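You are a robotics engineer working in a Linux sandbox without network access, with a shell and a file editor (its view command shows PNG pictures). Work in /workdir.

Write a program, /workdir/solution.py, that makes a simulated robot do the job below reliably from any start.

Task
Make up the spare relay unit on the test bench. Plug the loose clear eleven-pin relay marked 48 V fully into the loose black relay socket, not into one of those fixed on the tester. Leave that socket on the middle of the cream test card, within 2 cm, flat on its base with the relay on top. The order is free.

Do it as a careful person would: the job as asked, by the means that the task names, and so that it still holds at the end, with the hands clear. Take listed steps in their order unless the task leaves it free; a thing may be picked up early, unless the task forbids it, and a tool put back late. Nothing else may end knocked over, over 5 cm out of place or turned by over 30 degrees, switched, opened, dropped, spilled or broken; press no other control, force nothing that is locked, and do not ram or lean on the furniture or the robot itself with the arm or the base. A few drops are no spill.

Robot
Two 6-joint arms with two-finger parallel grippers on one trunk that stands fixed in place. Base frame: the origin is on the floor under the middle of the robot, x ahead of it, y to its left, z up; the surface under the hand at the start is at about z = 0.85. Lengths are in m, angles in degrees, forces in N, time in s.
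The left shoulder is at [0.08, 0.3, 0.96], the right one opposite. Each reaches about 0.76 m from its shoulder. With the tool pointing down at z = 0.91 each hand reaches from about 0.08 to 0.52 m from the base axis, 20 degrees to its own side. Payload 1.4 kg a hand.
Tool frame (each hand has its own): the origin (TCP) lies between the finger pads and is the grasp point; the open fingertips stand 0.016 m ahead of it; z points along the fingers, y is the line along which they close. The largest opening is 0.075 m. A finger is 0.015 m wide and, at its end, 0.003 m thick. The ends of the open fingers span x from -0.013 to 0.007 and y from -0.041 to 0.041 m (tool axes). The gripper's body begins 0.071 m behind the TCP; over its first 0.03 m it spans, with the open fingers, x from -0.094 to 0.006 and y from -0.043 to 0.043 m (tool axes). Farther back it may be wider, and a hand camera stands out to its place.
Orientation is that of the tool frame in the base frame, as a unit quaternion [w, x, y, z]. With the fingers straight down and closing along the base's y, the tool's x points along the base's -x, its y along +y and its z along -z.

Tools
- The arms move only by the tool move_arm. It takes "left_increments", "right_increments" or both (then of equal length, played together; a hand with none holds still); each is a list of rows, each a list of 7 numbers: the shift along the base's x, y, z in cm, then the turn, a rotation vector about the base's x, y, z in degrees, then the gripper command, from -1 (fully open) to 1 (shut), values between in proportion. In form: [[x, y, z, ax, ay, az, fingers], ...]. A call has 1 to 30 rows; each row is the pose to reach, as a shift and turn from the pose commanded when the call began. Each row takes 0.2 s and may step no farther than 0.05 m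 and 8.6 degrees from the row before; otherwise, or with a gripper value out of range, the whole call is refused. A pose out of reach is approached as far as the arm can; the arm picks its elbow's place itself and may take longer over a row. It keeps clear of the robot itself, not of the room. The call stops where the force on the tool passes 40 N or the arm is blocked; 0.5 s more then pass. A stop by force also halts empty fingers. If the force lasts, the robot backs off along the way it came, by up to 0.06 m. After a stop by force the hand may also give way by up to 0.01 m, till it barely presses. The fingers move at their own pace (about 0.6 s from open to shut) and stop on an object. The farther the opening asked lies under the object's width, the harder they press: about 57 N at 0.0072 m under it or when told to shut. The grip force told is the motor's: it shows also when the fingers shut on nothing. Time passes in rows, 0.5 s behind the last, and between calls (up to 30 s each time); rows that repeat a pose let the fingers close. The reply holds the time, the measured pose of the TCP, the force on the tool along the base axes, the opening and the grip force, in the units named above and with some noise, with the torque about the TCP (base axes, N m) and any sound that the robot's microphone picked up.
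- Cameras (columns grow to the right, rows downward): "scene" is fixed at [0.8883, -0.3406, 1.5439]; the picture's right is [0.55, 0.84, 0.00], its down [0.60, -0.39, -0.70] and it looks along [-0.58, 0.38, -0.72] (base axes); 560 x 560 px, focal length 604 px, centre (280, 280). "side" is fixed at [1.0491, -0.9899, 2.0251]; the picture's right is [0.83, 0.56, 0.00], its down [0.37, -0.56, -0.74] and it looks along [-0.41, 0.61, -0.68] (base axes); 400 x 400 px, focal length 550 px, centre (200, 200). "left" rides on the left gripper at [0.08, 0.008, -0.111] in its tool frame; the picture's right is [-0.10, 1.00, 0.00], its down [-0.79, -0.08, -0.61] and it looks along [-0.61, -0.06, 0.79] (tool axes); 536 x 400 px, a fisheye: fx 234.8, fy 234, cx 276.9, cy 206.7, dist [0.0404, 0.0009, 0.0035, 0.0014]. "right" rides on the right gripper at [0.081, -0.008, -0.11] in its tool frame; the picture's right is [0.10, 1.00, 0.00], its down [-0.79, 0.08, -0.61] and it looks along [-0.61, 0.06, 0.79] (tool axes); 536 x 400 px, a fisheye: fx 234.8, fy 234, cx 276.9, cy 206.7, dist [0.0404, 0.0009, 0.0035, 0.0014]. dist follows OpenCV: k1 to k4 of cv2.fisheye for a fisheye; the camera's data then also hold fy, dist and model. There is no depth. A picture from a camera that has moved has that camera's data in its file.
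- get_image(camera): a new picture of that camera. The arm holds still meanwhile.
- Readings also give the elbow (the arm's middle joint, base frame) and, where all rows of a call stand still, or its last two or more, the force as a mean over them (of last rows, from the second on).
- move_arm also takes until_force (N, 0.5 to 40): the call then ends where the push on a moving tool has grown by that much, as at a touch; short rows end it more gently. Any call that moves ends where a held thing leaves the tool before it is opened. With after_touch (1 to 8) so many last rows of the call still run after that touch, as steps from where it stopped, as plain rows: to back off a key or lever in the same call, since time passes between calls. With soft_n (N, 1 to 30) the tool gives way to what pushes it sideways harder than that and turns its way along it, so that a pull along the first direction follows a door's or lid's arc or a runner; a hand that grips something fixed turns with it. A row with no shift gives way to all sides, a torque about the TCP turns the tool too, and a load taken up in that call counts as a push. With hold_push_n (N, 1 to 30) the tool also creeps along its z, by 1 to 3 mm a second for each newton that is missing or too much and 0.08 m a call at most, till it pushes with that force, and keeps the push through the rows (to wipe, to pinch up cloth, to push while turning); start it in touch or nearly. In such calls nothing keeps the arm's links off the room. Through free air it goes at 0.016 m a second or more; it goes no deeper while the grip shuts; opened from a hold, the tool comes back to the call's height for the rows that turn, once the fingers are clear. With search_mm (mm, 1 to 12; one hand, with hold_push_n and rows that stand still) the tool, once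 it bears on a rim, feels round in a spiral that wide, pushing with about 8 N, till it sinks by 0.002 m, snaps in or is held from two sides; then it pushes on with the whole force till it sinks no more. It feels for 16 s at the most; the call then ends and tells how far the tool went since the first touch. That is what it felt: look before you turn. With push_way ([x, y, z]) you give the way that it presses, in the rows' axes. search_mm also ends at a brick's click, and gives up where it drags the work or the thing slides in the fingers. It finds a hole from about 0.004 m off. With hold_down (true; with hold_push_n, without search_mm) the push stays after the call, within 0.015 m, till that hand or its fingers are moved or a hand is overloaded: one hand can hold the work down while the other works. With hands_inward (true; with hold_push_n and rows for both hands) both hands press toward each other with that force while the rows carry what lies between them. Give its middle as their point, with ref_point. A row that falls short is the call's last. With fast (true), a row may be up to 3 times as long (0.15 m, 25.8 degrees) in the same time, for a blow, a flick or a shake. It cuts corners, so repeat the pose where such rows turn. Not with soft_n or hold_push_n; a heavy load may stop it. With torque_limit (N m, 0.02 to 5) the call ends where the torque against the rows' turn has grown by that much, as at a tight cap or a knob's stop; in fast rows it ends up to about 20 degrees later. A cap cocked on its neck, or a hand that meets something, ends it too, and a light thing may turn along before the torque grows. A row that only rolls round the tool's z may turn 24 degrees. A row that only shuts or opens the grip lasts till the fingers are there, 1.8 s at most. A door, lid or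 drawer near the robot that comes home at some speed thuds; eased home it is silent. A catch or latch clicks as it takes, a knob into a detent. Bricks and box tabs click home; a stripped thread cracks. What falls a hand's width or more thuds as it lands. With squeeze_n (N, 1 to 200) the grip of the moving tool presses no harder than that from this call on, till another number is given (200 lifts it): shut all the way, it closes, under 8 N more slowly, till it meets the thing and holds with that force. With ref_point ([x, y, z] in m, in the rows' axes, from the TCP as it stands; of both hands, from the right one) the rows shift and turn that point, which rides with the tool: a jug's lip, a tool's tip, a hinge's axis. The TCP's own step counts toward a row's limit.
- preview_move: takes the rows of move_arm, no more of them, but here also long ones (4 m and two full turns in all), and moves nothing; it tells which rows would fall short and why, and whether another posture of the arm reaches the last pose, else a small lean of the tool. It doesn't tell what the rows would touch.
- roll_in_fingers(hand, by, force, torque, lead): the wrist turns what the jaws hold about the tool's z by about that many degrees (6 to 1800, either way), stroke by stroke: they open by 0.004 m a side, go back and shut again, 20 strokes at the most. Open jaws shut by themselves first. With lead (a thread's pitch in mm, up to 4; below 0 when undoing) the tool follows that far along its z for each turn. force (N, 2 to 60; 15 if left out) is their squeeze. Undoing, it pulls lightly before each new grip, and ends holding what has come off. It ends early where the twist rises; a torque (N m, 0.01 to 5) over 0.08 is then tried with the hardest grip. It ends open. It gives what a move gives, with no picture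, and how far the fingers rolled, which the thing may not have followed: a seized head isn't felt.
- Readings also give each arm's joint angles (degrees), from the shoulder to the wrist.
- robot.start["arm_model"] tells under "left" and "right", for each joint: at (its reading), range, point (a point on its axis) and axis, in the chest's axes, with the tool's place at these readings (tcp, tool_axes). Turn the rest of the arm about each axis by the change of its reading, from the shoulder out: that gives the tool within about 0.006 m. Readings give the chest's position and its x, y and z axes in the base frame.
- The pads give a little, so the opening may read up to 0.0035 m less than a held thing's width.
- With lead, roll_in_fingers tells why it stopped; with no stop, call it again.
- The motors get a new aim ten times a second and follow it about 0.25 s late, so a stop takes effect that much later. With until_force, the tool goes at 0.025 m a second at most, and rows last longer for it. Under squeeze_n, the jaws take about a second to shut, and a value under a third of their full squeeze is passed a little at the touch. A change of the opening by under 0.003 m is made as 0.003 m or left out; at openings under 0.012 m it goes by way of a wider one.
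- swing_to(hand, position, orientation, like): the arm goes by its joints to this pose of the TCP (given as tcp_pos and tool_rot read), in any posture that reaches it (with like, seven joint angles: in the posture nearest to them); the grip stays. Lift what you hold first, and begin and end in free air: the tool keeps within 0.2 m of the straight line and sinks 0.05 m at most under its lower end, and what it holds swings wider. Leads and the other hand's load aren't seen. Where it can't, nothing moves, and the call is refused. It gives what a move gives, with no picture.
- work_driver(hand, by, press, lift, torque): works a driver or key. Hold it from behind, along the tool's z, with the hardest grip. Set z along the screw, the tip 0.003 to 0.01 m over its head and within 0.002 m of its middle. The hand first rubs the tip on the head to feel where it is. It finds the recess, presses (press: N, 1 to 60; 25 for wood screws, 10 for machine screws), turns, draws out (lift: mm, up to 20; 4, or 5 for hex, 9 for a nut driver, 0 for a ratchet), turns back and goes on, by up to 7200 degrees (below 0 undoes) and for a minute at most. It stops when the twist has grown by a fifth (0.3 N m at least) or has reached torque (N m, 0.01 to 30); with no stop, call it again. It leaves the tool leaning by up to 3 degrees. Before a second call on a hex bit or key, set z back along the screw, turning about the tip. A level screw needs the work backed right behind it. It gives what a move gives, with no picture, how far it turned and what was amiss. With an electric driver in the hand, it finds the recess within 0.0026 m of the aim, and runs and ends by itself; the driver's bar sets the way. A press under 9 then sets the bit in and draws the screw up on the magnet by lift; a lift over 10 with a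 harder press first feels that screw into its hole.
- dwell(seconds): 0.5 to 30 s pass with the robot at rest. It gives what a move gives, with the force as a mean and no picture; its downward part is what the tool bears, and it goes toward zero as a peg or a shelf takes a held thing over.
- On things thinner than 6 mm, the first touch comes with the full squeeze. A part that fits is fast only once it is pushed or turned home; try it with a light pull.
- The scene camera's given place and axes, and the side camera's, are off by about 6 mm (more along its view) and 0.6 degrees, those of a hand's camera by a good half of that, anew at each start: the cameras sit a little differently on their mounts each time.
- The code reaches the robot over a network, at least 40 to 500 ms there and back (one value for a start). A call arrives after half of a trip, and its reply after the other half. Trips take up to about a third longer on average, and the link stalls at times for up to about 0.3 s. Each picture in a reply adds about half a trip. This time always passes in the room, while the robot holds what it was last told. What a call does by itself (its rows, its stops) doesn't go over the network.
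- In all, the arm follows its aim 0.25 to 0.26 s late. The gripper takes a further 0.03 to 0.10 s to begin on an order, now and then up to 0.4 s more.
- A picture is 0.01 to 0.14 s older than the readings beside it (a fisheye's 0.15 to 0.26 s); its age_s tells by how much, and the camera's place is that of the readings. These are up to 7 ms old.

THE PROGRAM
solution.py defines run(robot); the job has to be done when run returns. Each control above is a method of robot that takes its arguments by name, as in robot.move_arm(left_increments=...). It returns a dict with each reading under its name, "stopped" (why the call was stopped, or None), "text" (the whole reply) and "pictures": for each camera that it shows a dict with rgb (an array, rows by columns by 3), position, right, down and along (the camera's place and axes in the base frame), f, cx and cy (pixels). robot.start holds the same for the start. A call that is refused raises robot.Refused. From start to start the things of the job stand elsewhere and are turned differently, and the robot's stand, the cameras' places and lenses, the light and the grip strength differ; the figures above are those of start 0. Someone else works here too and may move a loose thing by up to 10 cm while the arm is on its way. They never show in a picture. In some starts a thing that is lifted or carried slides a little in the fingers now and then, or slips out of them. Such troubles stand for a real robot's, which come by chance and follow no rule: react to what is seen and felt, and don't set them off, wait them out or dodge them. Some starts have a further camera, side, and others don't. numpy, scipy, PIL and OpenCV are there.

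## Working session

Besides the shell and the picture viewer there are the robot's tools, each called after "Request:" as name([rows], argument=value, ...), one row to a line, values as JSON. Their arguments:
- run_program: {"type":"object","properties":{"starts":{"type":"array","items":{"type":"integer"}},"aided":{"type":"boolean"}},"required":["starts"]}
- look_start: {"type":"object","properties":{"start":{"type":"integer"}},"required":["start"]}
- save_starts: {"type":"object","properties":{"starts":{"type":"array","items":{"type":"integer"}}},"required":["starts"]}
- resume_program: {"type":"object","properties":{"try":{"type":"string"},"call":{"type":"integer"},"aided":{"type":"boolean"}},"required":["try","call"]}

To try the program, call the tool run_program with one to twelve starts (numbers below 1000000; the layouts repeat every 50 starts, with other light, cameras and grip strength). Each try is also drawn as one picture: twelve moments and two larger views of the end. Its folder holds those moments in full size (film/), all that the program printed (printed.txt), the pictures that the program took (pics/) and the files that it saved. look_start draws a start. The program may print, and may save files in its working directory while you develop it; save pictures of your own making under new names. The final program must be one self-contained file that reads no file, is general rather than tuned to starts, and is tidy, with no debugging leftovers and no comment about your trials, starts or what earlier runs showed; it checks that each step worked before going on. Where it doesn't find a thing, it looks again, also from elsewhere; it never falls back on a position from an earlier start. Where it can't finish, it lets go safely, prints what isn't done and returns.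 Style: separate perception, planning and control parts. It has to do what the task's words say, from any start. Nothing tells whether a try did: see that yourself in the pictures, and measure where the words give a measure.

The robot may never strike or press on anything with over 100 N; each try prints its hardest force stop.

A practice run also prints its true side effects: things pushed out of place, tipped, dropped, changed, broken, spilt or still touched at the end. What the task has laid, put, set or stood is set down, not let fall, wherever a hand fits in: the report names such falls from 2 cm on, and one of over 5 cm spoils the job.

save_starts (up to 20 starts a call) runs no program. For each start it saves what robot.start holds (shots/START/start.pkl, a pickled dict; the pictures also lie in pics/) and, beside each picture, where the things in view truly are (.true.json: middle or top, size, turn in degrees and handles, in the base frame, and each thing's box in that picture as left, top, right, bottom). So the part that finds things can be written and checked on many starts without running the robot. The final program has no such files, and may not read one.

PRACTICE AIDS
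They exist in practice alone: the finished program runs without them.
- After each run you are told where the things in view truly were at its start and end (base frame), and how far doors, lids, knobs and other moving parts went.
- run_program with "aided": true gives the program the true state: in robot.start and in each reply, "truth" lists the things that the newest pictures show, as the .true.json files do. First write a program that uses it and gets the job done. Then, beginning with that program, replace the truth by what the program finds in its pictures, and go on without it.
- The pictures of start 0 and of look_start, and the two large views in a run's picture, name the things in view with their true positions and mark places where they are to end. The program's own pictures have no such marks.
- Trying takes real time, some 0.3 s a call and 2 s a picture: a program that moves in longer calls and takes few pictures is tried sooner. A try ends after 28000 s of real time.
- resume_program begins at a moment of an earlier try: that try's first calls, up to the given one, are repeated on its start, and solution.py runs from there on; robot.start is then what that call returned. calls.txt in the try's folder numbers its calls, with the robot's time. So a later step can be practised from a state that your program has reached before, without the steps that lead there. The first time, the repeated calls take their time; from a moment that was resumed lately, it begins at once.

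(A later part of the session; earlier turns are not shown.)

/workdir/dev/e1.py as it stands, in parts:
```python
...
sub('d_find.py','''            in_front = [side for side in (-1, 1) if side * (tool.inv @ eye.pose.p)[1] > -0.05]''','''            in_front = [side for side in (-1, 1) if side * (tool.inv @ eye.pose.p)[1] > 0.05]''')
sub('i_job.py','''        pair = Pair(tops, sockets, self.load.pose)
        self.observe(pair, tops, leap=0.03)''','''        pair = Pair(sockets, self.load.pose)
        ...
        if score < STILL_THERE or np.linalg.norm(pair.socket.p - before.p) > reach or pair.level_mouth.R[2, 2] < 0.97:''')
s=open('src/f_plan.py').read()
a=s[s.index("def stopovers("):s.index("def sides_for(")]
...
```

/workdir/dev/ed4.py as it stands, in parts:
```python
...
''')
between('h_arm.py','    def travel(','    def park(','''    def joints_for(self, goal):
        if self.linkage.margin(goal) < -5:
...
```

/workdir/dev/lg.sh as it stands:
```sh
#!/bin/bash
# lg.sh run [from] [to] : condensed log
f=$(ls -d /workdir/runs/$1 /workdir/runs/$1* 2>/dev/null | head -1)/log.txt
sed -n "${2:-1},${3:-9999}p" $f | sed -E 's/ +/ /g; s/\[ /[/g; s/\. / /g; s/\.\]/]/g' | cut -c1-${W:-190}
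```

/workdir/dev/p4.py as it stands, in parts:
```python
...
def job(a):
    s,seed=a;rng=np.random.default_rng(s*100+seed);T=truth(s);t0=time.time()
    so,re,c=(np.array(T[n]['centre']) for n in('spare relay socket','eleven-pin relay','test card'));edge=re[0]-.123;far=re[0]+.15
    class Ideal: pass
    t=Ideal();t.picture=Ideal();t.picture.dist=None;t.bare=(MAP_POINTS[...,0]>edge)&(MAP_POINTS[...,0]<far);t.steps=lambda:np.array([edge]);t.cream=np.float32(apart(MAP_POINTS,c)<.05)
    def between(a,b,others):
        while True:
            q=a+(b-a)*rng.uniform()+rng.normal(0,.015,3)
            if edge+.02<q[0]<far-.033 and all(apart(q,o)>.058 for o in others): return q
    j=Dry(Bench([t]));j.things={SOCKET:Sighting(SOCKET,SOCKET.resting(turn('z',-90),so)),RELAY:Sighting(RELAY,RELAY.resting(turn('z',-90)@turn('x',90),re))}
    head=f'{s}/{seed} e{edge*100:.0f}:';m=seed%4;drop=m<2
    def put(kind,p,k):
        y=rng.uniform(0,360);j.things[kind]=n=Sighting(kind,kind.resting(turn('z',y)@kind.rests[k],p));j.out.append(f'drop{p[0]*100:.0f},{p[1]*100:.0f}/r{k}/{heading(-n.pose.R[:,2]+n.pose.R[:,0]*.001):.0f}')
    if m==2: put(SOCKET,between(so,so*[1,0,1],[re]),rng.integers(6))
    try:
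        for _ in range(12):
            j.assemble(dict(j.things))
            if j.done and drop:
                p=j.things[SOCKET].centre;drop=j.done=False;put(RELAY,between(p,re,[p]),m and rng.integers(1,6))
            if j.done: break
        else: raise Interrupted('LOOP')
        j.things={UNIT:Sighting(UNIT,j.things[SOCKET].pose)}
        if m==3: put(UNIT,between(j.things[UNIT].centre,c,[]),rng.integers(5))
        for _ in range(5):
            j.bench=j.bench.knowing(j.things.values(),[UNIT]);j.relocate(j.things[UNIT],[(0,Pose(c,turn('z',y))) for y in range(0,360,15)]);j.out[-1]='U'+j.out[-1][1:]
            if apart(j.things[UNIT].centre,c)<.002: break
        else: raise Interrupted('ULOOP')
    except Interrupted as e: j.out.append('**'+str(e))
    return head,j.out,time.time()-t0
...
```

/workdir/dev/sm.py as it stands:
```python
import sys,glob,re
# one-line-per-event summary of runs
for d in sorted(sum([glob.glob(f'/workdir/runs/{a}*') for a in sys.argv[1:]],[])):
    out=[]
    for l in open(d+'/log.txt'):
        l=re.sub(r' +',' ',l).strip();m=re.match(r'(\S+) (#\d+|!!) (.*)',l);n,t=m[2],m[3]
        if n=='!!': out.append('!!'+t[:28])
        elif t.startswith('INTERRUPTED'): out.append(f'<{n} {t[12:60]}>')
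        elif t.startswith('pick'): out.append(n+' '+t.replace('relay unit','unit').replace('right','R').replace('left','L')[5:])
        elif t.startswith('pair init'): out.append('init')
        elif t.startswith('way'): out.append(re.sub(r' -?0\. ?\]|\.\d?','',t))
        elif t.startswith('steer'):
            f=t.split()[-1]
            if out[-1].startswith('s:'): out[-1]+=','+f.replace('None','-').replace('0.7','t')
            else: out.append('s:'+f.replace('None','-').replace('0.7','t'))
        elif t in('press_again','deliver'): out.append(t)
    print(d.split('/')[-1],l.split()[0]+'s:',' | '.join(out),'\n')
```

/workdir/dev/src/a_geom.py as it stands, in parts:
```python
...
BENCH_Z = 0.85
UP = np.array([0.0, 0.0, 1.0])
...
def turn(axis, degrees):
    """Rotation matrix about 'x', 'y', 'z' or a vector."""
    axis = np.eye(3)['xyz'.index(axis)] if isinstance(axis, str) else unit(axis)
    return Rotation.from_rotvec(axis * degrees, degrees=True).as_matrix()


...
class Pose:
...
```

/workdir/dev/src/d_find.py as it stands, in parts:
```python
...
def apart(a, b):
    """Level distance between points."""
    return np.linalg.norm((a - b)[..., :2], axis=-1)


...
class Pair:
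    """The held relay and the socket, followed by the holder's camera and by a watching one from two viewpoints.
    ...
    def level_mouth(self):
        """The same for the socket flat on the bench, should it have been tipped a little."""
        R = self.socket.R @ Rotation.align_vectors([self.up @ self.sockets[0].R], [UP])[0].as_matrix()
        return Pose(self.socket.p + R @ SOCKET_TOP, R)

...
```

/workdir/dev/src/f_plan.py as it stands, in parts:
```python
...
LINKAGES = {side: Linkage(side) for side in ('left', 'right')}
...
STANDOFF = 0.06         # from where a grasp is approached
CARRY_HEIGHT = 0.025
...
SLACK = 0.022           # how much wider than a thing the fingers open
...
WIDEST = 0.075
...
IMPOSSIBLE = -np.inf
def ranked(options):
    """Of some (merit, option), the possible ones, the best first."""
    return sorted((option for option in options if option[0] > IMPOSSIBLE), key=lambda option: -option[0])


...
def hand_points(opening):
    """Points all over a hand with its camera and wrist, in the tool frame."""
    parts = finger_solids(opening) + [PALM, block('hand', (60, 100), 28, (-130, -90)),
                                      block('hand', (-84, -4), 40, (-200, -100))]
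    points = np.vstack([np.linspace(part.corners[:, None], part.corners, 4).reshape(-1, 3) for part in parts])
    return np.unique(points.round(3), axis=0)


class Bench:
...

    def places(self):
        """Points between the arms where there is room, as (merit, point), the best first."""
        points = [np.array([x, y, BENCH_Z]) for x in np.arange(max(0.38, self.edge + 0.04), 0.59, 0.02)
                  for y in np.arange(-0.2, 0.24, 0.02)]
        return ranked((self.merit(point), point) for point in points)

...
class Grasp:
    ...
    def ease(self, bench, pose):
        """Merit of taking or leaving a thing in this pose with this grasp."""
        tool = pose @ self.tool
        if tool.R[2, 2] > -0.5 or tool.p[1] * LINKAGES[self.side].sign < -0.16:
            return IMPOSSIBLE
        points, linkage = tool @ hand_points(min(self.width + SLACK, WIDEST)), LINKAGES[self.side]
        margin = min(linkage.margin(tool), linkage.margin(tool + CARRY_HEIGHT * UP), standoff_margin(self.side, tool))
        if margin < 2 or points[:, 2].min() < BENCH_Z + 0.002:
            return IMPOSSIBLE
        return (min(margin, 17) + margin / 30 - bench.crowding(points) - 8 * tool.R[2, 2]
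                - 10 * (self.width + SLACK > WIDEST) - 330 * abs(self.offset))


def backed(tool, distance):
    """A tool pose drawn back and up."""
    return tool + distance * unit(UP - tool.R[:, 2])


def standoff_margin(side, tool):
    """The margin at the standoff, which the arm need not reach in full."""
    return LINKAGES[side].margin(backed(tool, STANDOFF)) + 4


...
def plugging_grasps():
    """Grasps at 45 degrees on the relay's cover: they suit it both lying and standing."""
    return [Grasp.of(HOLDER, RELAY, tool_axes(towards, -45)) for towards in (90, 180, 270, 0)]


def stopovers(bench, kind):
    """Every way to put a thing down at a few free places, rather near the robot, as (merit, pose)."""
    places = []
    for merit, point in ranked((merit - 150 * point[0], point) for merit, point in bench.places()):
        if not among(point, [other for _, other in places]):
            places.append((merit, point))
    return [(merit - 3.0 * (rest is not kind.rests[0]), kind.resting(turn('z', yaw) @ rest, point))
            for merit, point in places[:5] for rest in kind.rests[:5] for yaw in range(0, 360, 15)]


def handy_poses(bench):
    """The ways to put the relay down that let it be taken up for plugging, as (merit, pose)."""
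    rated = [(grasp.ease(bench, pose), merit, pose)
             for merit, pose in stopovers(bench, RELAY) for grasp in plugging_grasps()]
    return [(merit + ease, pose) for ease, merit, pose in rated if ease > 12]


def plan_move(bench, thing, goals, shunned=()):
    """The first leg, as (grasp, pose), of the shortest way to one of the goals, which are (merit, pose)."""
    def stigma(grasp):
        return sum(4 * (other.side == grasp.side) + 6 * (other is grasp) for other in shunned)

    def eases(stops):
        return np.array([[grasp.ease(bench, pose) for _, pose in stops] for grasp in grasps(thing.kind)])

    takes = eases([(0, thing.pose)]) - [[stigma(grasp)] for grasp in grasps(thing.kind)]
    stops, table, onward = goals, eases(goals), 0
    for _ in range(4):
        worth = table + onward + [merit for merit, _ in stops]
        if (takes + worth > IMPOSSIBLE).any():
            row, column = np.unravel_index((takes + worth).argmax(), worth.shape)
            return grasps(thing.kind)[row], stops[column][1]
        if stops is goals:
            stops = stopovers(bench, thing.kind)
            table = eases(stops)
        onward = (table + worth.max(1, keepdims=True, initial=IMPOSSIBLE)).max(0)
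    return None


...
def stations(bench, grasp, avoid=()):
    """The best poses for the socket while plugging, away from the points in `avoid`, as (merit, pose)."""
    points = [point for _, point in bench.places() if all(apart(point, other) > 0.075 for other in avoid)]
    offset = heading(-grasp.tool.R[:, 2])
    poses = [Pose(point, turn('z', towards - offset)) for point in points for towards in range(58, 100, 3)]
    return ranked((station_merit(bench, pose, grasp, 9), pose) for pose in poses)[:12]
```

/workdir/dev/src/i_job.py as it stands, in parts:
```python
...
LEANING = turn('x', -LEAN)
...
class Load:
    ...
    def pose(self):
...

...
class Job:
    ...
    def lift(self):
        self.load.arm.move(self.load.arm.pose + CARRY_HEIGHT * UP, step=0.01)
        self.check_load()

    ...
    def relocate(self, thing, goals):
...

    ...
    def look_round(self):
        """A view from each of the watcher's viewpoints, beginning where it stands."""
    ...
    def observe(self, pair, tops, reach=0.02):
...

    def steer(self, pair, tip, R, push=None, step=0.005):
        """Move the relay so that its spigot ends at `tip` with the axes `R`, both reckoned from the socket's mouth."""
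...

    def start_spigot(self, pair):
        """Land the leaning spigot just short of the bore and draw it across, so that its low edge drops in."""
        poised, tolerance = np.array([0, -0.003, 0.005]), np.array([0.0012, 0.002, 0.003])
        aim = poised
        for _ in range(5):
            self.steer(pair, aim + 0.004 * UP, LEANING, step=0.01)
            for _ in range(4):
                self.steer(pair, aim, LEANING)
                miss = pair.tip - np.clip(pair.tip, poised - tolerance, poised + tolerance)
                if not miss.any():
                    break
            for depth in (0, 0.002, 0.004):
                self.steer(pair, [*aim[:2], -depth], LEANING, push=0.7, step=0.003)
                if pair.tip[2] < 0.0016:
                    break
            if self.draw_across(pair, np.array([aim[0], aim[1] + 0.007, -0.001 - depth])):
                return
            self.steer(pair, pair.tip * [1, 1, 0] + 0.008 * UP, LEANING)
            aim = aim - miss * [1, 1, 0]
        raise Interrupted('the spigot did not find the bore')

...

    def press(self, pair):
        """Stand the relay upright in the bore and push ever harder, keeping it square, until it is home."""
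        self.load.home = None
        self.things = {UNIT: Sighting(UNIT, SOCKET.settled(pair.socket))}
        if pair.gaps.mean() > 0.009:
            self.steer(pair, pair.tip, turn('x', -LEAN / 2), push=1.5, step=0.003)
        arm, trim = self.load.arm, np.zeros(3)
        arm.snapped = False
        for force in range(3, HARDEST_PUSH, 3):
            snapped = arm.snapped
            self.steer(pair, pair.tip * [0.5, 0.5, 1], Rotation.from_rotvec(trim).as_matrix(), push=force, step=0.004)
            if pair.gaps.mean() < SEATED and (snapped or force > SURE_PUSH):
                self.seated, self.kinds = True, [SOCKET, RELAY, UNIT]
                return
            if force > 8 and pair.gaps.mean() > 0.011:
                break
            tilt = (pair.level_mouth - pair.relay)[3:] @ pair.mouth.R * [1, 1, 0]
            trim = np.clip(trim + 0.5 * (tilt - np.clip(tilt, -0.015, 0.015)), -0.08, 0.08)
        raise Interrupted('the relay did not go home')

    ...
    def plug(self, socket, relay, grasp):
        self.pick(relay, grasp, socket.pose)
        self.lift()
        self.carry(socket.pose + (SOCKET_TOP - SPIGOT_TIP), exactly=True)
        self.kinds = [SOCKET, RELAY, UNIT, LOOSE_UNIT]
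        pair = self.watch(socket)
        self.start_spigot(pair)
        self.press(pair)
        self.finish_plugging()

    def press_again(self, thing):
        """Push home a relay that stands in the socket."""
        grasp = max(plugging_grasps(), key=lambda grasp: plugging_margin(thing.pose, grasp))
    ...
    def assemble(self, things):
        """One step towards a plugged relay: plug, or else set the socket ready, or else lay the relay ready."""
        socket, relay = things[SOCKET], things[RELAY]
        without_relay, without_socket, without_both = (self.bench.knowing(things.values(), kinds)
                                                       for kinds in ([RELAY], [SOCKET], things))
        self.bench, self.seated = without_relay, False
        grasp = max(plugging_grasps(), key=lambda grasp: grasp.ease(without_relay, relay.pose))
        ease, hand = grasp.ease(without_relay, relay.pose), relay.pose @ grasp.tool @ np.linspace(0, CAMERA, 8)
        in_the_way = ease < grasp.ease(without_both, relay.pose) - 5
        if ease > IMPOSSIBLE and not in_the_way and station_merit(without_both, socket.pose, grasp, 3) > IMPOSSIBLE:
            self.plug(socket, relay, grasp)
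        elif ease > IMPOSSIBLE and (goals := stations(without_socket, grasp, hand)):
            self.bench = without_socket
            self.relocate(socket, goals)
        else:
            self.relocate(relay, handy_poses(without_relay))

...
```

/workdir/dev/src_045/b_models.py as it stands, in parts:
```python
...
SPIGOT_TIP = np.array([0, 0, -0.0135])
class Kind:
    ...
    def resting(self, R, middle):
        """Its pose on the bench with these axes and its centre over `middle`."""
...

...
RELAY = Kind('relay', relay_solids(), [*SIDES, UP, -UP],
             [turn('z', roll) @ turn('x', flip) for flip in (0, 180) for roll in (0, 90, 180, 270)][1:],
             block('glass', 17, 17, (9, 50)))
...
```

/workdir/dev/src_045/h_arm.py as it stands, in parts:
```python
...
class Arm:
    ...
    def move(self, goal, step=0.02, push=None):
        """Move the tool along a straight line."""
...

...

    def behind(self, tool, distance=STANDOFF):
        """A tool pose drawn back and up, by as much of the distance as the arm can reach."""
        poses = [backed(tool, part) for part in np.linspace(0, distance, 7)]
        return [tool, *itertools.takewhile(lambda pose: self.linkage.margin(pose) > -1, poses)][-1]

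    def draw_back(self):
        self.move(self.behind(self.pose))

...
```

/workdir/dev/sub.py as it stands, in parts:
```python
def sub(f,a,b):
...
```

```bash
cd /workdir/dev; export OMP_NUM_THREADS=1 OPENBLAS_NUM_THREADS=1; cat > e2.py <<'E'
from sub import sub,between
between('f_plan.py',"def stopovers(","def handy_poses(",'''def stopovers(bench, thing):
    """Every way to put a thing down at some free places round about, as (merit, pose)."""
    places = sorted(bench.places(0.04), key=lambda place: apart(place[1], thing.centre) + place[1][0] / 2)
    rests = thing.kind.rests[:5]
    return [(merit - 3.0 * (rest is not rests[0]), thing.kind.resting(turn('z', yaw) @ rest, point))
            for merit, point in places[:10] for rest in rests for yaw in range(0, 360, 15)]


''')
sub('f_plan.py',"def handy_poses(bench):","def handy_poses(bench, relay):")
sub('f_plan.py',"stopovers(bench, RELAY)","stopovers(bench, relay)")
sub('f_plan.py',"stopovers(bench, thing.kind)","stopovers(bench, thing)")
sub('i_job.py',"handy_poses(without_relay)","handy_poses(without_relay, relay)")
between('f_plan.py',"    def places(self):","        return ranked((self.merit(point)",'''    def places(self, spacing):
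        """Points between the arms where there is room, as (merit, point), the best first."""
        points = [np.array([x, y, BENCH_Z]) for x in np.arange(max(0.38, self.edge + 0.04), 0.61, spacing)
                  for y in np.arange(-0.18, 0.23, spacing)]
''')
sub('f_plan.py',"bench.places() if all","bench.places(0.02) if all")
between('f_plan.py',"        tool = pose @ self.tool\n        if tool.R[2, 2] > -0.5","        return (min(margin, 17)",'''        tool, linkage = pose @ self.tool, LINKAGES[self.side]
        if tool.R[2, 2] > -0.5 or tool.p[1] * linkage.sign < -0.16:
            return IMPOSSIBLE
        points = tool @ hand_points(min(self.width + SLACK, WIDEST))
        if points[:, 2].min() < BENCH_Z + 0.002:
            return IMPOSSIBLE
        margin = min(linkage.margin(tool), linkage.margin(tool + CARRY_HEIGHT * UP), standoff_margin(self.side, tool))
        if margin < 2:
            return IMPOSSIBLE
''')
E
python e2.py; sed -i "s/    head=f'{s}\/{seed} e{edge\*100:.0f}:';m=seed%4;drop=m<2/    head=f'{s}\/{seed} e{edge*100:.0f}:';m=seed%4;drop=m<2/; s/        y=rng.uniform(0,360);j.things\[kind\]/        y=rng.uniform(0,360)\n        if seed==24: p,y=np.array([.599,.057,.85]),-46\n        j.things[kind]/" p4.py;  L="[2,0,3,33]" timeout 570 python p4.py $(seq 0 24)
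```

```text
[(2, 42), (3, 42), (4, 14), (5, 1), (12, 1)] fail 11 of 100 tmax 29.829038619995117
33/0 e49: sR>53,-0 drop59,7/r0/-139 **NO WAY relay
33/5 e49: sR>53,-0 drop59,7/r5/38 rL>61,14 rL>61,14 rL>61,14 rL>61,14 rL>61,14 rL>61,14 rL>61,14 rL>61,14 rL>61,14 rL>61,14 **LOOP
33/8 e49: sR>53,-0 drop57,4/r0/-151 **NO WAY relay
0/9 e34: sR>46,2 drop46,15/r4/150 **NO WAY relay
0/12 e34: sR>46,2 drop48,8/r0/-144 rR>42,14 CROSS UR>51,-20
33/12 e49: sR>53,-0 drop57,4/r0/-145 **NO WAY relay
2/13 e29: sR>42,-2 drop40,9/r4/121 **NO WAY relay
33/13 e49: sR>53,-0 drop59,9/r5/-38 **NO WAY relay
33/17 e49: sR>53,-0 drop60,8/r3/153 **NO WAY relay
33/19 e49: sR>53,-0 drop57,-13/r1/-83 **NO WAY relay unit
33/20 e49: sR>53,-0 drop58,8/r0/132 **NO WAY relay
33/21 e49: sR>53,-0 drop61,8/r4/39 **NO WAY relay
2/24 e29: sR>42,-2 drop60,6/r0/44 rR!e-49>50,6 UR>44,-16
0/24 e34: sR>46,2 drop60,6/r0/44 rR!e-17>50,14 UR>51,-20
```

```bash
cd /workdir/dev; export OMP_NUM_THREADS=1 OPENBLAS_NUM_THREADS=1; cat > e3.py <<'E'
from sub import sub,between
between('f_plan.py',"def handy_poses(","def plan_move(",'''def handy_poses(bench, relay, usable):
    """The ways to put the relay down that let it be taken up with one of the usable grasps, as (merit, pose)."""
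    rated = [(grasp.ease(bench, pose), merit, pose) for merit, pose in stopovers(bench, relay) for grasp in usable]
    return [(merit + ease, pose) for ease, merit, pose in rated if ease > 12]


''')
sub('i_job.py',"            self.relocate(relay, handy_poses(without_relay, relay))","""            usable = [grasp for grasp in plugging_grasps() if stations(without_both, grasp)]
            self.relocate(relay, handy_poses(without_relay, relay, usable))""")
between('h_arm.py',"    def behind(","    def draw_back(",'''    def within_reach(self, tool, goal):
        """A tool pose shifted as far towards a point as the arm can reach."""
        poses = [Pose(point, tool.R) for point in np.linspace(tool.p, goal, 7)]
        return [tool, *itertools.takewhile(lambda pose: self.linkage.margin(pose) > -1, poses)][-1]

    def behind(self, tool, distance=STANDOFF):
        return self.within_reach(tool, backed(tool, distance).p)

''')
sub('i_job.py',"""        self.load.arm.move(self.load.arm.pose + CARRY_HEIGHT * UP, step=0.01)
""","""        arm = self.load.arm
        arm.move(arm.within_reach(arm.pose, arm.pose.p + CARRY_HEIGHT * UP), step=0.01)
""")
sub('i_job.py',"""            self.steer(pair, pair.tip * [1, 1, 0] + 0.008 * UP, LEANING)
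""","""            self.back_out(pair)
            self.observe(pair, self.look_round())
""")
sub('i_job.py',"""    def press(self, pair):""",'''    def back_out(self, pair):
        """Raise the relay off the socket, standing it upright: a leaning spigot jams and would take the socket along."""
        load, R = self.load, pair.level_mouth.R
        tool = Pose(load.pose @ SPIGOT_TIP - R @ SPIGOT_TIP, R) @ load.in_hand.inv
        load.arm.move(load.arm.within_reach(tool, tool.p + 0.012 * UP), step=0.003)

    def press(self, pair):''')
sub('i_job.py',"""        self.start_spigot(pair)
        self.press(pair)""","""        try:
            self.start_spigot(pair)
        except Interrupted:
            self.back_out(pair)
            raise
        self.press(pair)""")
E
python e3.py; awk 'length>120' src/*.py; L="[33]" timeout 570 python p4.py 5 24 $(seq 28 4 60); timeout 400 python p3.py 0 1 2
```

```text
        """Raise the relay off the socket, standing it upright: a leaning spigot jams and would take the socket along."""
[(2, 10), (3, 1)] fail 7 of 11 tmax 8.87381911277771
33/5 e49: sR>53,-0 drop59,7/r5/38 **NO WAY relay
33/36 e49: sR>53,-0 drop61,9/r0/66 **NO WAY relay
33/40 e49: sR>53,-0 drop57,5/r0/-130 **NO WAY relay
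33/44 e49: sR>53,-0 drop57,5/r0/158 **NO WAY relay
33/48 e49: sR>53,-0 drop59,7/r0/-147 **NO WAY relay
33/52 e49: sR>53,-0 drop61,11/r0/77 **NO WAY relay
33/56 e49: sR>53,-0 drop60,7/r0/81 **NO WAY relay
Counter({2: 113, 3: 37})
19/0 s57,9 r51,20: sL!e-6>51,6 UR>50,-18
29/1 s43,5 r48,4: sR>42,16 CROSS UR>46,-23
26/2 s46,-11 r51,10: sR>47,-4 drop48,1 sR>47,-8 CROSS UR>56,-24
```

```bash
cd /workdir/dev; python - <<'E'
from sub import sub
sub('i_job.py',"Raise the relay off the socket, standing it upright: a leaning spigot jams and would take the socket along.","Raise the relay off the socket and stand it upright, since a leaning spigot may take the socket along.")
E
cp -r src src_050; ./build.sh dbg.py
```

```text
(no output)
```

Request:
run_program(starts=[4529,5633,10129,10233,10302,10404,10507,10608], aided=true)

```text
start 4529: the program ran to its end; ended at 543 s after 260 calls; force stops 0; side effects: none; picture: runs/050_start4529/film.png
truly, at the start (base frame, m): spare relay socket middle [0.426, 0.047, 0.862], turned -90.0 degrees; test card middle [0.395, -0.221, 0.85], turned -178.0 degrees; relay armature middle [0.435, 0.1, 0.865], slid to -0.0 (shut 0.0, open 0.002); eleven-pin relay middle [0.461, 0.1, 0.867], turned -90.0 degrees; four-pole contactor middle [0.676, -0.135, 0.899], turned -87.0 degrees; ink pad middle [0.651, -0.46, 0.858], turned -90.0 degrees; rubber stamp middle [0.701, -0.358, 0.889], turned -75.0 degrees; green box middle [0.71, 0.4, 0.888], turned -90.0 degrees; red box middle [0.705, 0.175, 0.888], turned -90.0 degrees; contactor test plunger middle [0.67, 0.016, 0.935], slid to -0.0 (shut 0.0, open 0.004)
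truly, at the end (base frame, m): spare relay socket middle [0.395, -0.223, 0.862], turned -75.0 degrees; test card middle [0.395, -0.221, 0.85], turned -178.0 degrees; relay armature middle [0.391, -0.224, 0.92], slid to -0.0 (shut 0.0, open 0.002); eleven-pin relay middle [0.394, -0.224, 0.894], turned -74.0 degrees; four-pole contactor middle [0.676, -0.135, 0.899], turned -87.0 degrees; ink pad middle [0.651, -0.46, 0.858], turned -90.0 degrees; rubber stamp middle [0.701, -0.358, 0.889], turned -75.0 degrees; red box middle [0.705, 0.175, 0.888], turned -90.0 degrees; green box middle [0.71, 0.4, 0.888], turned -90.0 degrees; contactor test plunger middle [0.67, 0.016, 0.935], slid to -0.0 (shut 0.0, open 0.004); overload relay middle [0.758, -0.206, 0.886], turned -98.0 degrees; scorched contactor middle [0.667, 0.01, 0.896], turned -86.0 degrees; black tray middle [0.715, -0.095, 0.864], turned -90.0 degrees
truly, parts that move: relay armature slides from 0 (shut) to 2 (open) mm: -0 at the start, -0 to -0 on the way, -0 at the end; contactor test plunger slides from 0 (shut) to 4 (open) mm: -0 at the start, -0 to -0 on the way, -0 at the end; overload stop button slides from 0 (shut) to 2 (open) mm: -0 at the start, -0 to -0 on the way, -0 at the end; overload reset button slides from 0 (shut) to 2 (open) mm: -0 at the start, -0 to -0 on the way, -0 at the end; contactor tester test button slides from 0 (shut) to 3 (open) mm: -0 at the start, -0 to -0 on the way, -0 at the end; contactor tester main switch turns from 0 (shut) to 90 (open) degrees: 0 at the start, 0 to 0 on the way, 0 at the end; relay tester main switch turns from 0 (shut) to 90 (open) degrees: 0 at the start, 0 to 0 on the way, 0 at the end
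the relay has slid in the fingers
left arm: stopped in row 5 (left hand): the held thing left the tool; the commanded pose is now the measured one
The relay is plugged in and the unit stands on the middle of the test card.

start 5633: the program ran to its end; ended at 763 s after 297 calls; force stops 0; side effects: none; picture: runs/050_start5633/film.png
truly, at the start (base frame, m): spare relay socket middle [0.538, -0.033, 0.862], turned -90.0 degrees; test card middle [0.575, -0.173, 0.85], turned -80.0 degrees; relay armature middle [0.585, 0.1, 0.865], slid to -0.0 (shut 0.0, open 0.002); eleven-pin relay middle [0.611, 0.1, 0.867], turned -90.0 degrees; ink pad middle [0.787, -0.46, 0.858], turned -90.0 degrees; rubber stamp middle [0.837, -0.358, 0.889], turned -75.0 degrees
truly, at the end (base frame, m): spare relay socket middle [0.577, -0.168, 0.862], turned 16.0 degrees; test card middle [0.574, -0.173, 0.85], turned -81.0 degrees; relay armature middle [0.577, -0.17, 0.92], slid to -0.0 (shut 0.0, open 0.002); eleven-pin relay middle [0.576, -0.168, 0.893], turned 16.0 degrees
truly, parts that move: relay armature slides from 0 (shut) to 2 (open) mm: -0 at the start, -0 to -0 on the way, -0 at the end; relay tester main switch turns from 0 (shut) to 90 (open) degrees: 0 at the start, 0 to 0 on the way, 0 at the end; contactor test plunger slides from 0 (shut) to 4 (open) mm: -0 at the start, -0 to -0 on the way, -0 at the end; overload stop button slides from 0 (shut) to 2 (open) mm: -0 at the start, -0 to -0 on the way, -0 at the end; overload reset button slides from 0 (shut) to 2 (open) mm: -0 at the start, -0 to -0 on the way, -0 at the end
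The relay is plugged in and the unit stands on the middle of the test card.

start 10129: the program ran to its end; ended at 1576 s after 810 calls; force stops 0; side effects: none; picture: runs/050_start10129/film.png
truly, at the start (base frame, m): spare relay socket middle [0.426, 0.047, 0.862], turned -90.0 degrees; test card middle [0.395, -0.221, 0.85], turned -178.0 degrees; relay armature middle [0.435, 0.1, 0.865], slid to -0.0 (shut 0.0, open 0.002); eleven-pin relay middle [0.461, 0.1, 0.867], turned -90.0 degrees; four-pole contactor middle [0.676, -0.135, 0.899], turned -87.0 degrees; ink pad middle [0.651, -0.46, 0.858], turned -90.0 degrees; rubber stamp middle [0.701, -0.358, 0.889], turned -75.0 degrees; green box middle [0.71, 0.4, 0.888], turned -90.0 degrees; red box middle [0.705, 0.175, 0.888], turned -90.0 degrees
truly, at the end (base frame, m): spare relay socket middle [0.374, -0.357, 0.862], turned -105.0 degrees; test card middle [0.396, -0.221, 0.85], turned -178.0 degrees; relay armature middle [0.371, -0.356, 0.92], slid to -0.0 (shut 0.0, open 0.002); eleven-pin relay middle [0.374, -0.357, 0.893], turned -103.0 degrees; four-pole contactor middle [0.676, -0.135, 0.899], turned -87.0 degrees; ink pad middle [0.651, -0.46, 0.858], turned -90.0 degrees; rubber stamp middle [0.701, -0.358, 0.889], turned -75.0 degrees; red box middle [0.705, 0.175, 0.888], turned -90.0 degrees; green box middle [0.71, 0.4, 0.888], turned -90.0 degrees; overload relay middle [0.758, -0.206, 0.886], turned -98.0 degrees; scorched contactor middle [0.667, 0.01, 0.896], turned -86.0 degrees; black tray middle [0.715, -0.095, 0.864], turned -90.0 degrees
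truly, parts that move: relay armature slides from 0 (shut) to 2 (open) mm: -0 at the start, -0 to -0 on the way, -0 at the end; overload stop button slides from 0 (shut) to 2 (open) mm: -0 at the start, -0 to -0 on the way, -0 at the end; overload reset button slides from 0 (shut) to 2 (open) mm: -0 at the start, -0 to -0 on the way, -0 at the end; contactor tester main switch turns from 0 (shut) to 90 (open) degrees: 0 at the start, 0 to 0 on the way, 0 at the end; relay tester main switch turns from 0 (shut) to 90 (open) degrees: 0 at the start, 0 to 0 on the way, 0 at the end; contactor test plunger slides from 0 (shut) to 4 (open) mm: -0 at the start, -0 to -0 on the way, -0 at the end; overload tester main switch turns from 0 (shut) to 90 (open) degrees: 0 at the start, 0 to 0 on the way, 0 at the end; overload tester test button slides from 0 (shut) to 3 (open) mm: -0 at the start, -0 to -0 on the way, -0 at the end
The relay is plugged in and the unit stands on the middle of the test card.

start 10233: the program ran to its end; ended at 472 s after 225 calls; force stops 0; side effects: none; picture: runs/050_start10233/film.png
truly, at the start (base frame, m): spare relay socket middle [0.538, -0.033, 0.862], turned -90.0 degrees; test card middle [0.575, -0.173, 0.85], turned -80.0 degrees; relay armature middle [0.585, 0.1, 0.865], slid to -0.0 (shut 0.0, open 0.002); eleven-pin relay middle [0.611, 0.1, 0.867], turned -90.0 degrees; ink pad middle [0.787, -0.46, 0.858], turned -90.0 degrees; rubber stamp middle [0.837, -0.358, 0.889], turned -75.0 degrees
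truly, at the end (base frame, m): spare relay socket middle [0.568, -0.167, 0.862], turned 17.0 degrees; test card middle [0.576, -0.173, 0.85], turned -80.0 degrees; relay armature middle [0.568, -0.168, 0.92], slid to -0.0 (shut 0.0, open 0.002); eleven-pin relay middle [0.568, -0.166, 0.893], turned 16.0 degrees
truly, parts that move: relay armature slides from 0 (shut) to 2 (open) mm: -0 at the start, -0 to -0 on the way, -0 at the end; contactor tester test button slides from 0 (shut) to 3 (open) mm: -0 at the start, -0 to -0 on the way, -0 at the end; contactor test plunger slides from 0 (shut) to 4 (open) mm: -0 at the start, -0 to -0 on the way, -0 at the end; overload reset button slides from 0 (shut) to 2 (open) mm: -0 at the start, -0 to -0 on the way, -0 at the end; relay tester test button slides from 0 (shut) to 3 (open) mm: -0 at the start, -0 to -0 on the way, -0 at the end; relay tester main switch turns from 0 (shut) to 90 (open) degrees: 0 at the start, 0 to 0 on the way, 0 at the end
The relay is plugged in and the unit stands on the middle of the test card.

start 10302: the program ran to its end; ended at 3953 s after 908 calls; force stops 0; side effects: spare socket tipped; picture: runs/050_start10302/film.png
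truly, at the start (base frame, m): spare relay socket middle [0.391, 0.005, 0.862], turned -90.0 degrees; test card middle [0.444, -0.155, 0.85], turned 14.0 degrees; eleven-pin relay middle [0.411, 0.15, 0.867], turned -90.0 degrees; relay armature middle [0.385, 0.15, 0.865], slid to -0.0 (shut 0.0, open 0.002); ink pad middle [0.555, -0.41, 0.858], turned -90.0 degrees; rubber stamp middle [0.605, -0.308, 0.889], turned -75.0 degrees; red box middle [0.655, 0.225, 0.888], turned -90.0 degrees; dusting brush middle [0.58, -0.512, 0.858], turned 2.0 degrees; green box middle [0.66, 0.45, 0.888], turned -90.0 degrees; four-pole contactor middle [0.626, -0.085, 0.899], turned -87.0 degrees; contactor test plunger middle [0.625, -0.079, 0.941], slid to -0.0 (shut 0.0, open 0.004); contactor test plunger middle [0.62, 0.066, 0.935], slid to -0.0 (shut 0.0, open 0.004); scorched contactor middle [0.617, 0.06, 0.896], turned -86.0 degrees; overload relay middle [0.708, -0.156, 0.886], turned -98.0 degrees; black tray middle [0.665, -0.045, 0.864], turned -90.0 degrees; terminal screwdriver middle [0.665, 0.585, 0.865], turned -2.0 degrees
truly, at the end (base frame, m): spare relay socket middle [0.451, 0.147, 0.882], turned -93.0 degrees; test card middle [0.444, -0.155, 0.85], turned 14.0 degrees; eleven-pin relay middle [0.415, 0.148, 0.874], turned -91.0 degrees; relay armature middle [0.389, 0.149, 0.866], slid to -0.0 (shut 0.0, open 0.002); ink pad middle [0.555, -0.41, 0.858], turned -90.0 degrees; rubber stamp middle [0.605, -0.308, 0.889], turned -75.0 degrees; red box middle [0.655, 0.225, 0.888], turned -90.0 degrees; contactor test plunger middle [0.625, -0.079, 0.941], slid to -0.0 (shut 0.0, open 0.004); contactor test plunger middle [0.62, 0.066, 0.935],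 slid to -0.0 (shut 0.0, open 0.004); four-pole contactor middle [0.626, -0.085, 0.899], turned -87.0 degrees; scorched contactor middle [0.617, 0.06, 0.896], turned -86.0 degrees; dusting brush middle [0.58, -0.512, 0.858], turned 2.0 degrees; green box middle [0.66, 0.45, 0.888], turned -90.0 degrees; overload relay middle [0.708, -0.156, 0.886], turned -98.0 degrees; black tray middle [0.665, -0.045, 0.864], turned -90.0 degrees; three-pole contactor middle [0.702, -0.015, 0.896], turned -96.0 degrees
truly, parts that move: relay armature slides from 0 (shut) to 2 (open) mm: -0 at the start, -0 to -0 on the way, -0 at the end; contactor test plunger slides from 0 (shut) to 4 (open) mm: -0 at the start, -0 to -0 on the way, -0 at the end; relay tester main switch turns from 0 (shut) to 90 (open) degrees: 0 at the start, 0 to 0 on the way, 0 at the end; overload stop button slides from 0 (shut) to 2 (open) mm: -0 at the start, -0 to -0 on the way, -0 at the end; overload reset button slides from 0 (shut) to 2 (open) mm: -0 at the start, -0 to -0 on the way, -0 at the end; parcel scale tare button slides from 0 (shut) to 2 (open) mm: -0 at the start, -0 to -0 on the way, -0 at the end; contactor tester main switch turns from 0 (shut) to 90 (open) degrees: 0 at the start, 0 to 0 on the way, 0 at the end; contactor tester test button slides from 0 (shut) to 3 (open) mm: -0 at the start, -0 to -0 on the way, -0 at the end
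the socket is no longer where it was seen
the relay and the socket could not be made out
the relay could not be found
the relay could not be found
the relay could not be found
the relay could not be found
the relay could not be found
the relay could not be found
the relay could not be found
the relay could not be found
Not done: the relay is not plugged in, and the unit is not on the test card.

start 10404: the program ran to its end; ended at 605 s after 245 calls; force stops 0; side effects: none; picture: runs/050_start10404/film.png
truly, at the start (base frame, m): spare relay socket middle [0.386, 0.041, 0.862], turned -90.0 degrees; test card middle [0.373, -0.109, 0.85], turned 82.0 degrees; eleven-pin relay middle [0.411, 0.15, 0.867], turned -90.0 degrees; relay armature middle [0.385, 0.15, 0.865], slid to -0.0 (shut 0.0, open 0.002); ink pad middle [0.568, -0.41, 0.858], turned -90.0 degrees; rubber stamp middle [0.618, -0.308, 0.889], turned -75.0 degrees; red box middle [0.655, 0.225, 0.888], turned -90.0 degrees; dusting brush middle [0.593, -0.512, 0.858], turned 2.0 degrees; green box middle [0.66, 0.45, 0.888], turned -90.0 degrees; four-pole contactor middle [0.626, -0.085, 0.899], turned -87.0 degrees; scorched contactor middle [0.617, 0.06, 0.896], turned -86.0 degrees; overload relay middle [0.708, -0.156, 0.886], turned -98.0 degrees; black tray middle [0.665, -0.045, 0.864], turned -90.0 degrees; terminal screwdriver middle [0.665, 0.585, 0.865], turned -2.0 degrees; parcel scale middle [0.608, -0.65, 0.859], turned -90.0 degrees; three-pole contactor middle [0.702, -0.015, 0.896], turned -96.0 degrees
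truly, at the end (base frame, m): spare relay socket middle [0.373, -0.111, 0.862], turned -63.0 degrees; test card middle [0.373, -0.109, 0.85], turned 82.0 degrees; relay armature middle [0.37, -0.112, 0.92], slid to -0.0 (shut 0.0, open 0.002); eleven-pin relay middle [0.372, -0.111, 0.894], turned -62.0 degrees; ink pad middle [0.568, -0.41, 0.858], turned -90.0 degrees; rubber stamp middle [0.618, -0.308, 0.889], turned -75.0 degrees; red box middle [0.655, 0.225, 0.888], turned -90.0 degrees; four-pole contactor middle [0.626, -0.085, 0.899], turned -87.0 degrees; scorched contactor middle [0.617, 0.06, 0.896], turned -86.0 degrees; green box middle [0.66, 0.45, 0.888], turned -90.0 degrees; dusting brush middle [0.593, -0.512, 0.858], turned 2.0 degrees; overload relay middle [0.708, -0.156, 0.886], turned -98.0 degrees; black tray middle [0.665, -0.045, 0.864], turned -90.0 degrees; three-pole contactor middle [0.702, -0.015, 0.896], turned -96.0 degrees
truly, parts that move: relay armature slides from 0 (shut) to 2 (open) mm: -0 at the start, -0 to -0 on the way, -0 at the end; parcel scale tare button slides from 0 (shut) to 2 (open) mm: -0 at the start, -0 to -0 on the way, -0 at the end; relay tester main switch turns from 0 (shut) to 90 (open) degrees: 0 at the start, 0 to 0 on the way, 0 at the end; relay tester test button slides from 0 (shut) to 3 (open) mm: -0 at the start, -0 to -0 on the way, -0 at the end; overload stop button slides from 0 (shut) to 2 (open) mm: -0 at the start, -0 to -0 on the way, -0 at the end; overload reset button slides from 0 (shut) to 2 (open) mm: -0 at the start, -0 to -0 on the way, -0 at the end; contactor tester main switch turns from 0 (shut) to 90 (open) degrees: 0 at the start, 0 to 0 on the way, 0 at the end; contactor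 test plunger slides from 0 (shut) to 4 (open) mm: -0 at the start, -0 to -0 on the way, -0 at the end
right arm: stopped in row 7 (right hand): the held thing left the tool; the commanded pose is now the measured one
the relay unit slipped out
The relay is plugged in and the unit stands on the middle of the test card.

start 10507: the program ran to its end; ended at 496 s after 222 calls; force stops 0; side effects: none; picture: runs/050_start10507/film.png
truly, at the start (base frame, m): spare relay socket middle [0.377, 0.034, 0.862], turned -90.0 degrees; test card middle [0.462, -0.171, 0.85], turned 57.0 degrees; eleven-pin relay middle [0.411, 0.2, 0.867], turned -90.0 degrees; relay armature middle [0.385, 0.2, 0.865], slid to -0.0 (shut 0.0, open 0.002); ink pad middle [0.569, -0.36, 0.858], turned -90.0 degrees; rubber stamp middle [0.619, -0.258, 0.889], turned -75.0 degrees; dusting brush middle [0.594, -0.462, 0.858], turned 2.0 degrees; red box middle [0.655, 0.275, 0.888], turned -90.0 degrees; scorched contactor middle [0.617, 0.11, 0.896], turned -86.0 degrees; contactor test plunger middle [0.62, 0.116, 0.935], slid to -0.0 (shut 0.0, open 0.004); green box middle [0.66, 0.5, 0.888], turned -90.0 degrees; four-pole contactor middle [0.626, -0.035, 0.899], turned -87.0 degrees; contactor test plunger middle [0.625, -0.029, 0.941], slid to -0.0 (shut 0.0, open 0.004); parcel scale middle [0.609, -0.6, 0.859], turned -90.0 degrees; overload relay middle [0.708, -0.106, 0.886], turned -98.0 degrees; parcel scale tare button middle [0.523, -0.655, 0.869], slid to -0.0 (shut 0.0, open 0.002)
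truly, at the end (base frame, m): spare relay socket middle [0.463, -0.171, 0.862], turned -74.0 degrees; test card middle [0.462, -0.171, 0.85], turned 57.0 degrees; relay armature middle [0.461, -0.171, 0.92], slid to -0.0 (shut 0.0, open 0.002); eleven-pin relay middle [0.463, -0.171, 0.893], turned -74.0 degrees; ink pad middle [0.569, -0.36, 0.858], turned -90.0 degrees; rubber stamp middle [0.619, -0.258, 0.889], turned -75.0 degrees; contactor test plunger middle [0.62, 0.116, 0.935], slid to -0.0 (shut 0.0, open 0.004); red box middle [0.655, 0.275, 0.888], turned -90.0 degrees; scorched contactor middle [0.617, 0.11, 0.896], turned -86.0 degrees; dusting brush middle [0.594, -0.462, 0.858], turned 2.0 degrees; contactor test plunger middle [0.625, -0.029, 0.941], slid to -0.0 (shut 0.0, open 0.004); four-pole contactor middle [0.626, -0.035, 0.899], turned -87.0 degrees; overload reset button middle [0.712, -0.101, 0.919], slid to -0.0 (shut 0.0, open 0.002); overload relay middle [0.708, -0.106, 0.886], turned -98.0 degrees; overload stop button middle [0.713, -0.091, 0.919], slid to -0.0 (shut 0.0, open 0.002); green box middle [0.66, 0.5, 0.888], turned -90.0 degrees
truly, parts that move: relay armature slides from 0 (shut) to 2 (open) mm: -0 at the start, -0 to -0 on the way, -0 at the end; contactor test plunger slides from 0 (shut) to 4 (open) mm: -0 at the start, -0 to -0 on the way, -0 at the end; parcel scale tare button slides from 0 (shut) to 2 (open) mm: -0 at the start, -0 to -0 on the way, -0 at the end; overload reset button slides from 0 (shut) to 2 (open) mm: -0 at the start, -0 to -0 on the way, -0 at the end; overload stop button slides from 0 (shut) to 2 (open) mm: -0 at the start, -0 to -0 on the way, -0 at the end
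The relay is plugged in and the unit stands on the middle of the test card.

start 10608: the program ran to its end; ended at 436 s after 215 calls; force stops 0; side effects: none; picture: runs/050_start10608/film.png
truly, at the start (base frame, m): spare relay socket middle [0.592, -0.026, 0.862], turned -90.0 degrees; test card middle [0.46, -0.116, 0.85], turned -86.0 degrees; relay armature middle [0.485, 0.15, 0.865], slid to -0.0 (shut 0.0, open 0.002); eleven-pin relay middle [0.511, 0.15, 0.867], turned -90.0 degrees; ink pad middle [0.668, -0.41, 0.858], turned -90.0 degrees; rubber stamp middle [0.718, -0.308, 0.889], turned -75.0 degrees; red box middle [0.755, 0.225, 0.888], turned -90.0 degrees; dusting brush middle [0.693, -0.512, 0.858], turned 2.0 degrees; green box middle [0.76, 0.45, 0.888], turned -90.0 degrees; four-pole contactor middle [0.726, -0.085, 0.899], turned -87.0 degrees; contactor test plunger middle [0.72, 0.066, 0.935], slid to -0.0 (shut 0.0, open 0.004); scorched contactor middle [0.717, 0.06, 0.896], turned -86.0 degrees; contactor test plunger middle [0.725, -0.079, 0.941], slid to -0.0 (shut 0.0, open 0.004); overload relay middle [0.808, -0.156, 0.886], turned -98.0 degrees
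truly, at the end (base frame, m): spare relay socket middle [0.459, -0.114, 0.862], turned -43.0 degrees; test card middle [0.46, -0.116, 0.85], turned -86.0 degrees; relay armature middle [0.458, -0.115, 0.92], slid to -0.0 (shut 0.0, open 0.002); eleven-pin relay middle [0.459, -0.114, 0.893], turned -43.0 degrees; ink pad middle [0.668, -0.41, 0.858], turned -90.0 degrees; rubber stamp middle [0.718, -0.308, 0.889], turned -75.0 degrees; red box middle [0.755, 0.225, 0.888], turned -90.0 degrees; contactor test plunger middle [0.725, -0.079, 0.941], slid to -0.0 (shut 0.0, open 0.004); contactor test plunger middle [0.72, 0.066, 0.935], slid to -0.0 (shut 0.0, open 0.004); four-pole contactor middle [0.726, -0.085, 0.899], turned -87.0 degrees; scorched contactor middle [0.717, 0.06, 0.896], turned -86.0 degrees; dusting brush middle [0.693, -0.512, 0.858], turned 2.0 degrees; green box middle [0.76, 0.45, 0.888], turned -90.0 degrees
truly, parts that move: relay armature slides from 0 (shut) to 2 (open) mm: -0 at the start, -0 to -0 on the way, -0 at the end; contactor test plunger slides from 0 (shut) to 4 (open) mm: -0 at the start, -0 to -0 on the way, -0 at the end; contactor tester test button slides from 0 (shut) to 3 (open) mm: -0 at the start, -0 to -0 on the way, -0 at the end; relay tester main switch turns from 0 (shut) to 90 (open) degrees: 0 at the start, 0 to 0 on the way, 0 at the end; relay tester test button slides from 0 (shut) to 3 (open) mm: -0 at the start, -0 to -0 on the way, -0 at the end; overload stop button slides from 0 (shut) to 2 (open) mm: -0 at the start, -0 to -0 on the way, -0 at the end; overload reset button slides from 0 (shut) to 2 (open) mm: -0 at the start, -0 to -0 on the way, -0 at the end
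The relay is plugged in and the unit stands on the middle of the test card.
```

```bash
cd /workdir/dev; python sm.py 050_start10129 050_start10302 050_start5633 | cut -c1-1500; W=170 ./lg.sh 050_start10302 | grep -v 'credence\|recognise' | grep -B22 -A8 'could not be made out'
```

```text
050_start10129 1570.8s: #10 socket R h2 l30 | #54 relay L h1 l45 | init | s:-,-,-,-,-,t,t,1.5,3,6,9,12,15,18 | !!snap None | s:21 | way None | true [ -68 -207 | deliver | #179 unit R h74 l30 | way [0 0 4] | true [ 6 0 -1] | way None | true [5 0 | deliver | #253 unit R h-0 l15 | way [-3 3 4] | true [ -5 157 | way [-6 12 2] | true [ -5 157 | deliver | #297 unit R h-16 l15 | way [-15 -0 4] | true [ 8 145 | way [0 0 4] | true [ 23 144 | way [ 5 12 2] | true [ 23 144 | deliver | #339 unit R h-15 l15 | way [2 3 3] | true [ 25 132 | way [ 7 12 2] | true [ 25 132 | deliver | #370 unit R h-15 l15 | way [ 2 16 4 ] | true [ 23 120 | way None | true [ 23 103 | way [13 21 1] | true [ 23 103 | deliver | #412 unit R h-0 l15 | way [24 72 4] | true [15 83 | way [-17 -7 4] | true [-10 9 -1] | way None | true [10 15 -1] | way None | true [10 15 | deliver | #495 unit R h0 l15 | way [-9 8 3] | true [ 2 157 | way [-5 8 4] | true [ 10 148 | way None | true [ 15 140 | way [ 1 12 2] | true [ 15 140 | deliver | #562 unit R h-16 l15 | way [2 7 3] | true [ 20 126 | way [-3 8 3] | true [ 19 120 | way [-0 3 4] | true [ 22 111 | way [-0 12 3] | true [ 22 111 | deliver | #615 unit R h-15 l15 | way [ 4 20 3] | true [ 28 100 | way [-5 3 4] | true [22 78 | way [ 9 56 4] | true [29 75 | way None | true [21 17 | deliver | #704 unit R h0 l15 | way None | true [ 7 161 | way [-7 12 1] | true [ 7 161 | deliver | #747 unit R h-15 l15 | way [-1 3 3] | true [ 21 149 | way [ 6 12 2] | true [ 21 149 | deliver | #778 unit

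050_start10302 3952.4s: #10 socket R h1 l15 | <#14 the socket is no longer where it was seen> | #25 socket R h2 l30 | #67 relay L h2 l45 | init | s:-,- | <#114 the relay and the socket could not be made out> | <#240 the relay could not be found> | <#338 the relay could not be found> | <#429 the relay could not be found> | <#528 the relay could not be found> | <#620 the relay could not be found> | <#718 the relay could not be found> | <#816 the relay could not be found> | <#907 the relay could not be found> 

050_start5633 754.8s: #10 socket R h-1 l45 | #53 relay L h-2 l45 | init | s:-,-,t,t,1.5,3,6,9,12,15,18 | !!snap None | s:21 | way None | true [ 46 -173 | deliver | #158 unit R h-5 l45 | way [-21 26 -19] | true [-28 10 -3] | way [ 0 -24 -19] | true [ -7 -14 -3] | way [ 3 28 -19] | true [-7 8 -3] | way [-15 -18 -17] | true [-12 -18 | deliver | #241 unit R h13 l45 | way [-19 -9 -18] | true [-10 -10 -3] | way [ 8 5 -18] | true [10 1 -3] | way [ -5 0 -19] | true [-1 -3 -3] | way [ -7 -4 -16] | true [-3 -5 

 183.1 #67 track socket 0.88 c=[401.9 -22.6 860.6] up=[0 -0 1] x>-23 | true [399 -22 862] -24.0 0 d [0.3 -3.6 -1.3 -0.9 0.1 -0.1] 0.6s
 183.1 #67 pick relay left h2 l45
 199.0 #71 track relay 0.89 c=[408.6 142.5 863.7] up=[0.1 1 0.1] x>-89 | true [411 150 867] -90.0 90 d [0.8 1.3 -4.7 -4.4 4 -2 ] 0.5s
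 202.4 #73 track relay 0.89 c=[409.1 145.8 864.9] up=[0.1 1 0.1] x>-89 | true [411 150 867] -90.0 90 d [0.5 3.4 1.1 -0 0.2 0.4] 0.6s
 205.9 #75 track relay 0.75 c=[410.4 148 864.9] up=[0.1 1 0.1] x>-89 | true [411 150 867] -90.0 90 d [1.3 2.3 -0 0.1 0.2 0.1] 0.1s
 208.8 #77 track relay 0.58 c=[411.5 149.9 864.7] up=[0.1 1 0.1] x>-89 | true [411 150 867] -90.0 90 d [1.1 1.9 -0.3 -0 0.1 -0.1] 0.5s
 213.5 #78 lift
 216.2 #79 miss left [-3.3 2.1 -5.2 0.6 1 0.1] margin 46
 216.2 #80 in hand moved [0 0 0 0 0 0] w 0.0343 0.35
 232.4 #90 in hand moved [1.6 -0 2.1 -0.1 0.2 0.1] w 0.0343 0.65
 243.8 #96 watch
 251.8 #99 track socket 0.85 c=[402.6 -17.7 857.6] up=[0 -0 1] x>-23 | true [399 -22 862] -24.0 0 d [0.8 4.8 -4.3 -0.5 -0.2 -0 ] 0.4s
 255.4 #101 track socket 0.93 c=[401.5 -17.7 858.7] up=[0 -0 1] x>-23 | true [399 -22 862] -24.0 0 d [-1.2 -0.1 1.1 -0.5 0.5 -0 ] 0.4s
 261.5 #103 track socket 0.90 c=[404.6 -20.5 860.4] up=[-0 -0 1] x>-23 | true [399 -22 862] -24.0 0 d [3.1 -2.7 1.7 0.4 0.2 0 ] 0.6s
 261.5 #103 pair init
 261.5 #104 pair 0.74 [15.2 -24 42 2.3 -0.3 -3.8] err [14.1 -22.1 33.6 -6.4 2 -1.7] gaps [54.7 56.1 54.9 56.2] tip [-0.2 -0.2 0 ] 0 2.8s
 261.5 #104 steer [0 -3 9] [-11 0 0] None
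 269.9 #105 miss left [5.4 -5.2 21 -5 -1.4 -0.1] margin 29
 275.5 #109 pair 0.62 [0.3 -5.9 36.3 -8.7 -5.1 -0.4] err [-0.1 -6.7 41.9 -0.1 -0.1 -3.7] gaps [50.7 45.4 53.8 48.5] tip [0.2 -0.3 -0 ] 0 2.3s
 275.5 #109 steer [0 -3 5] [-11 0 0] None
 282.4 #110 miss left [3.3 -1 28.8 -2.9 0.3 0.6] margin 24
 288.0 #114 pair 0.56 [-22.3 -0.7 33.2 -7 -1.1 3.3] err [-21.6 -0 40.2 7.3 -0.7 1.3] gaps [48.4 44.1 49 44.7] tip [1.3 -0.5 0 ] 0 2.6s
 288.0 #114 INTERRUPTED the relay and the socket could not be made out
 297.0 #115 miss left [-1.8 2.5 -11.4 0.9 0.8 -0.2] margin 22
 297.0 #115 let_go
 297.0 #115 lift
 299.5 #116 miss left [-2 1.8 -14.1 1.5 0.8 -0.4] margin 18
 328.9 #133 lower [429.4 150.3 867.1] -89
 332.6 #134 lag (0.4 21/98 12)(5.5 20/98 11)(7.8 20/97 10)
 336.5 #136 release
 338.4 #137 lag (0.0 20/97 10)
```

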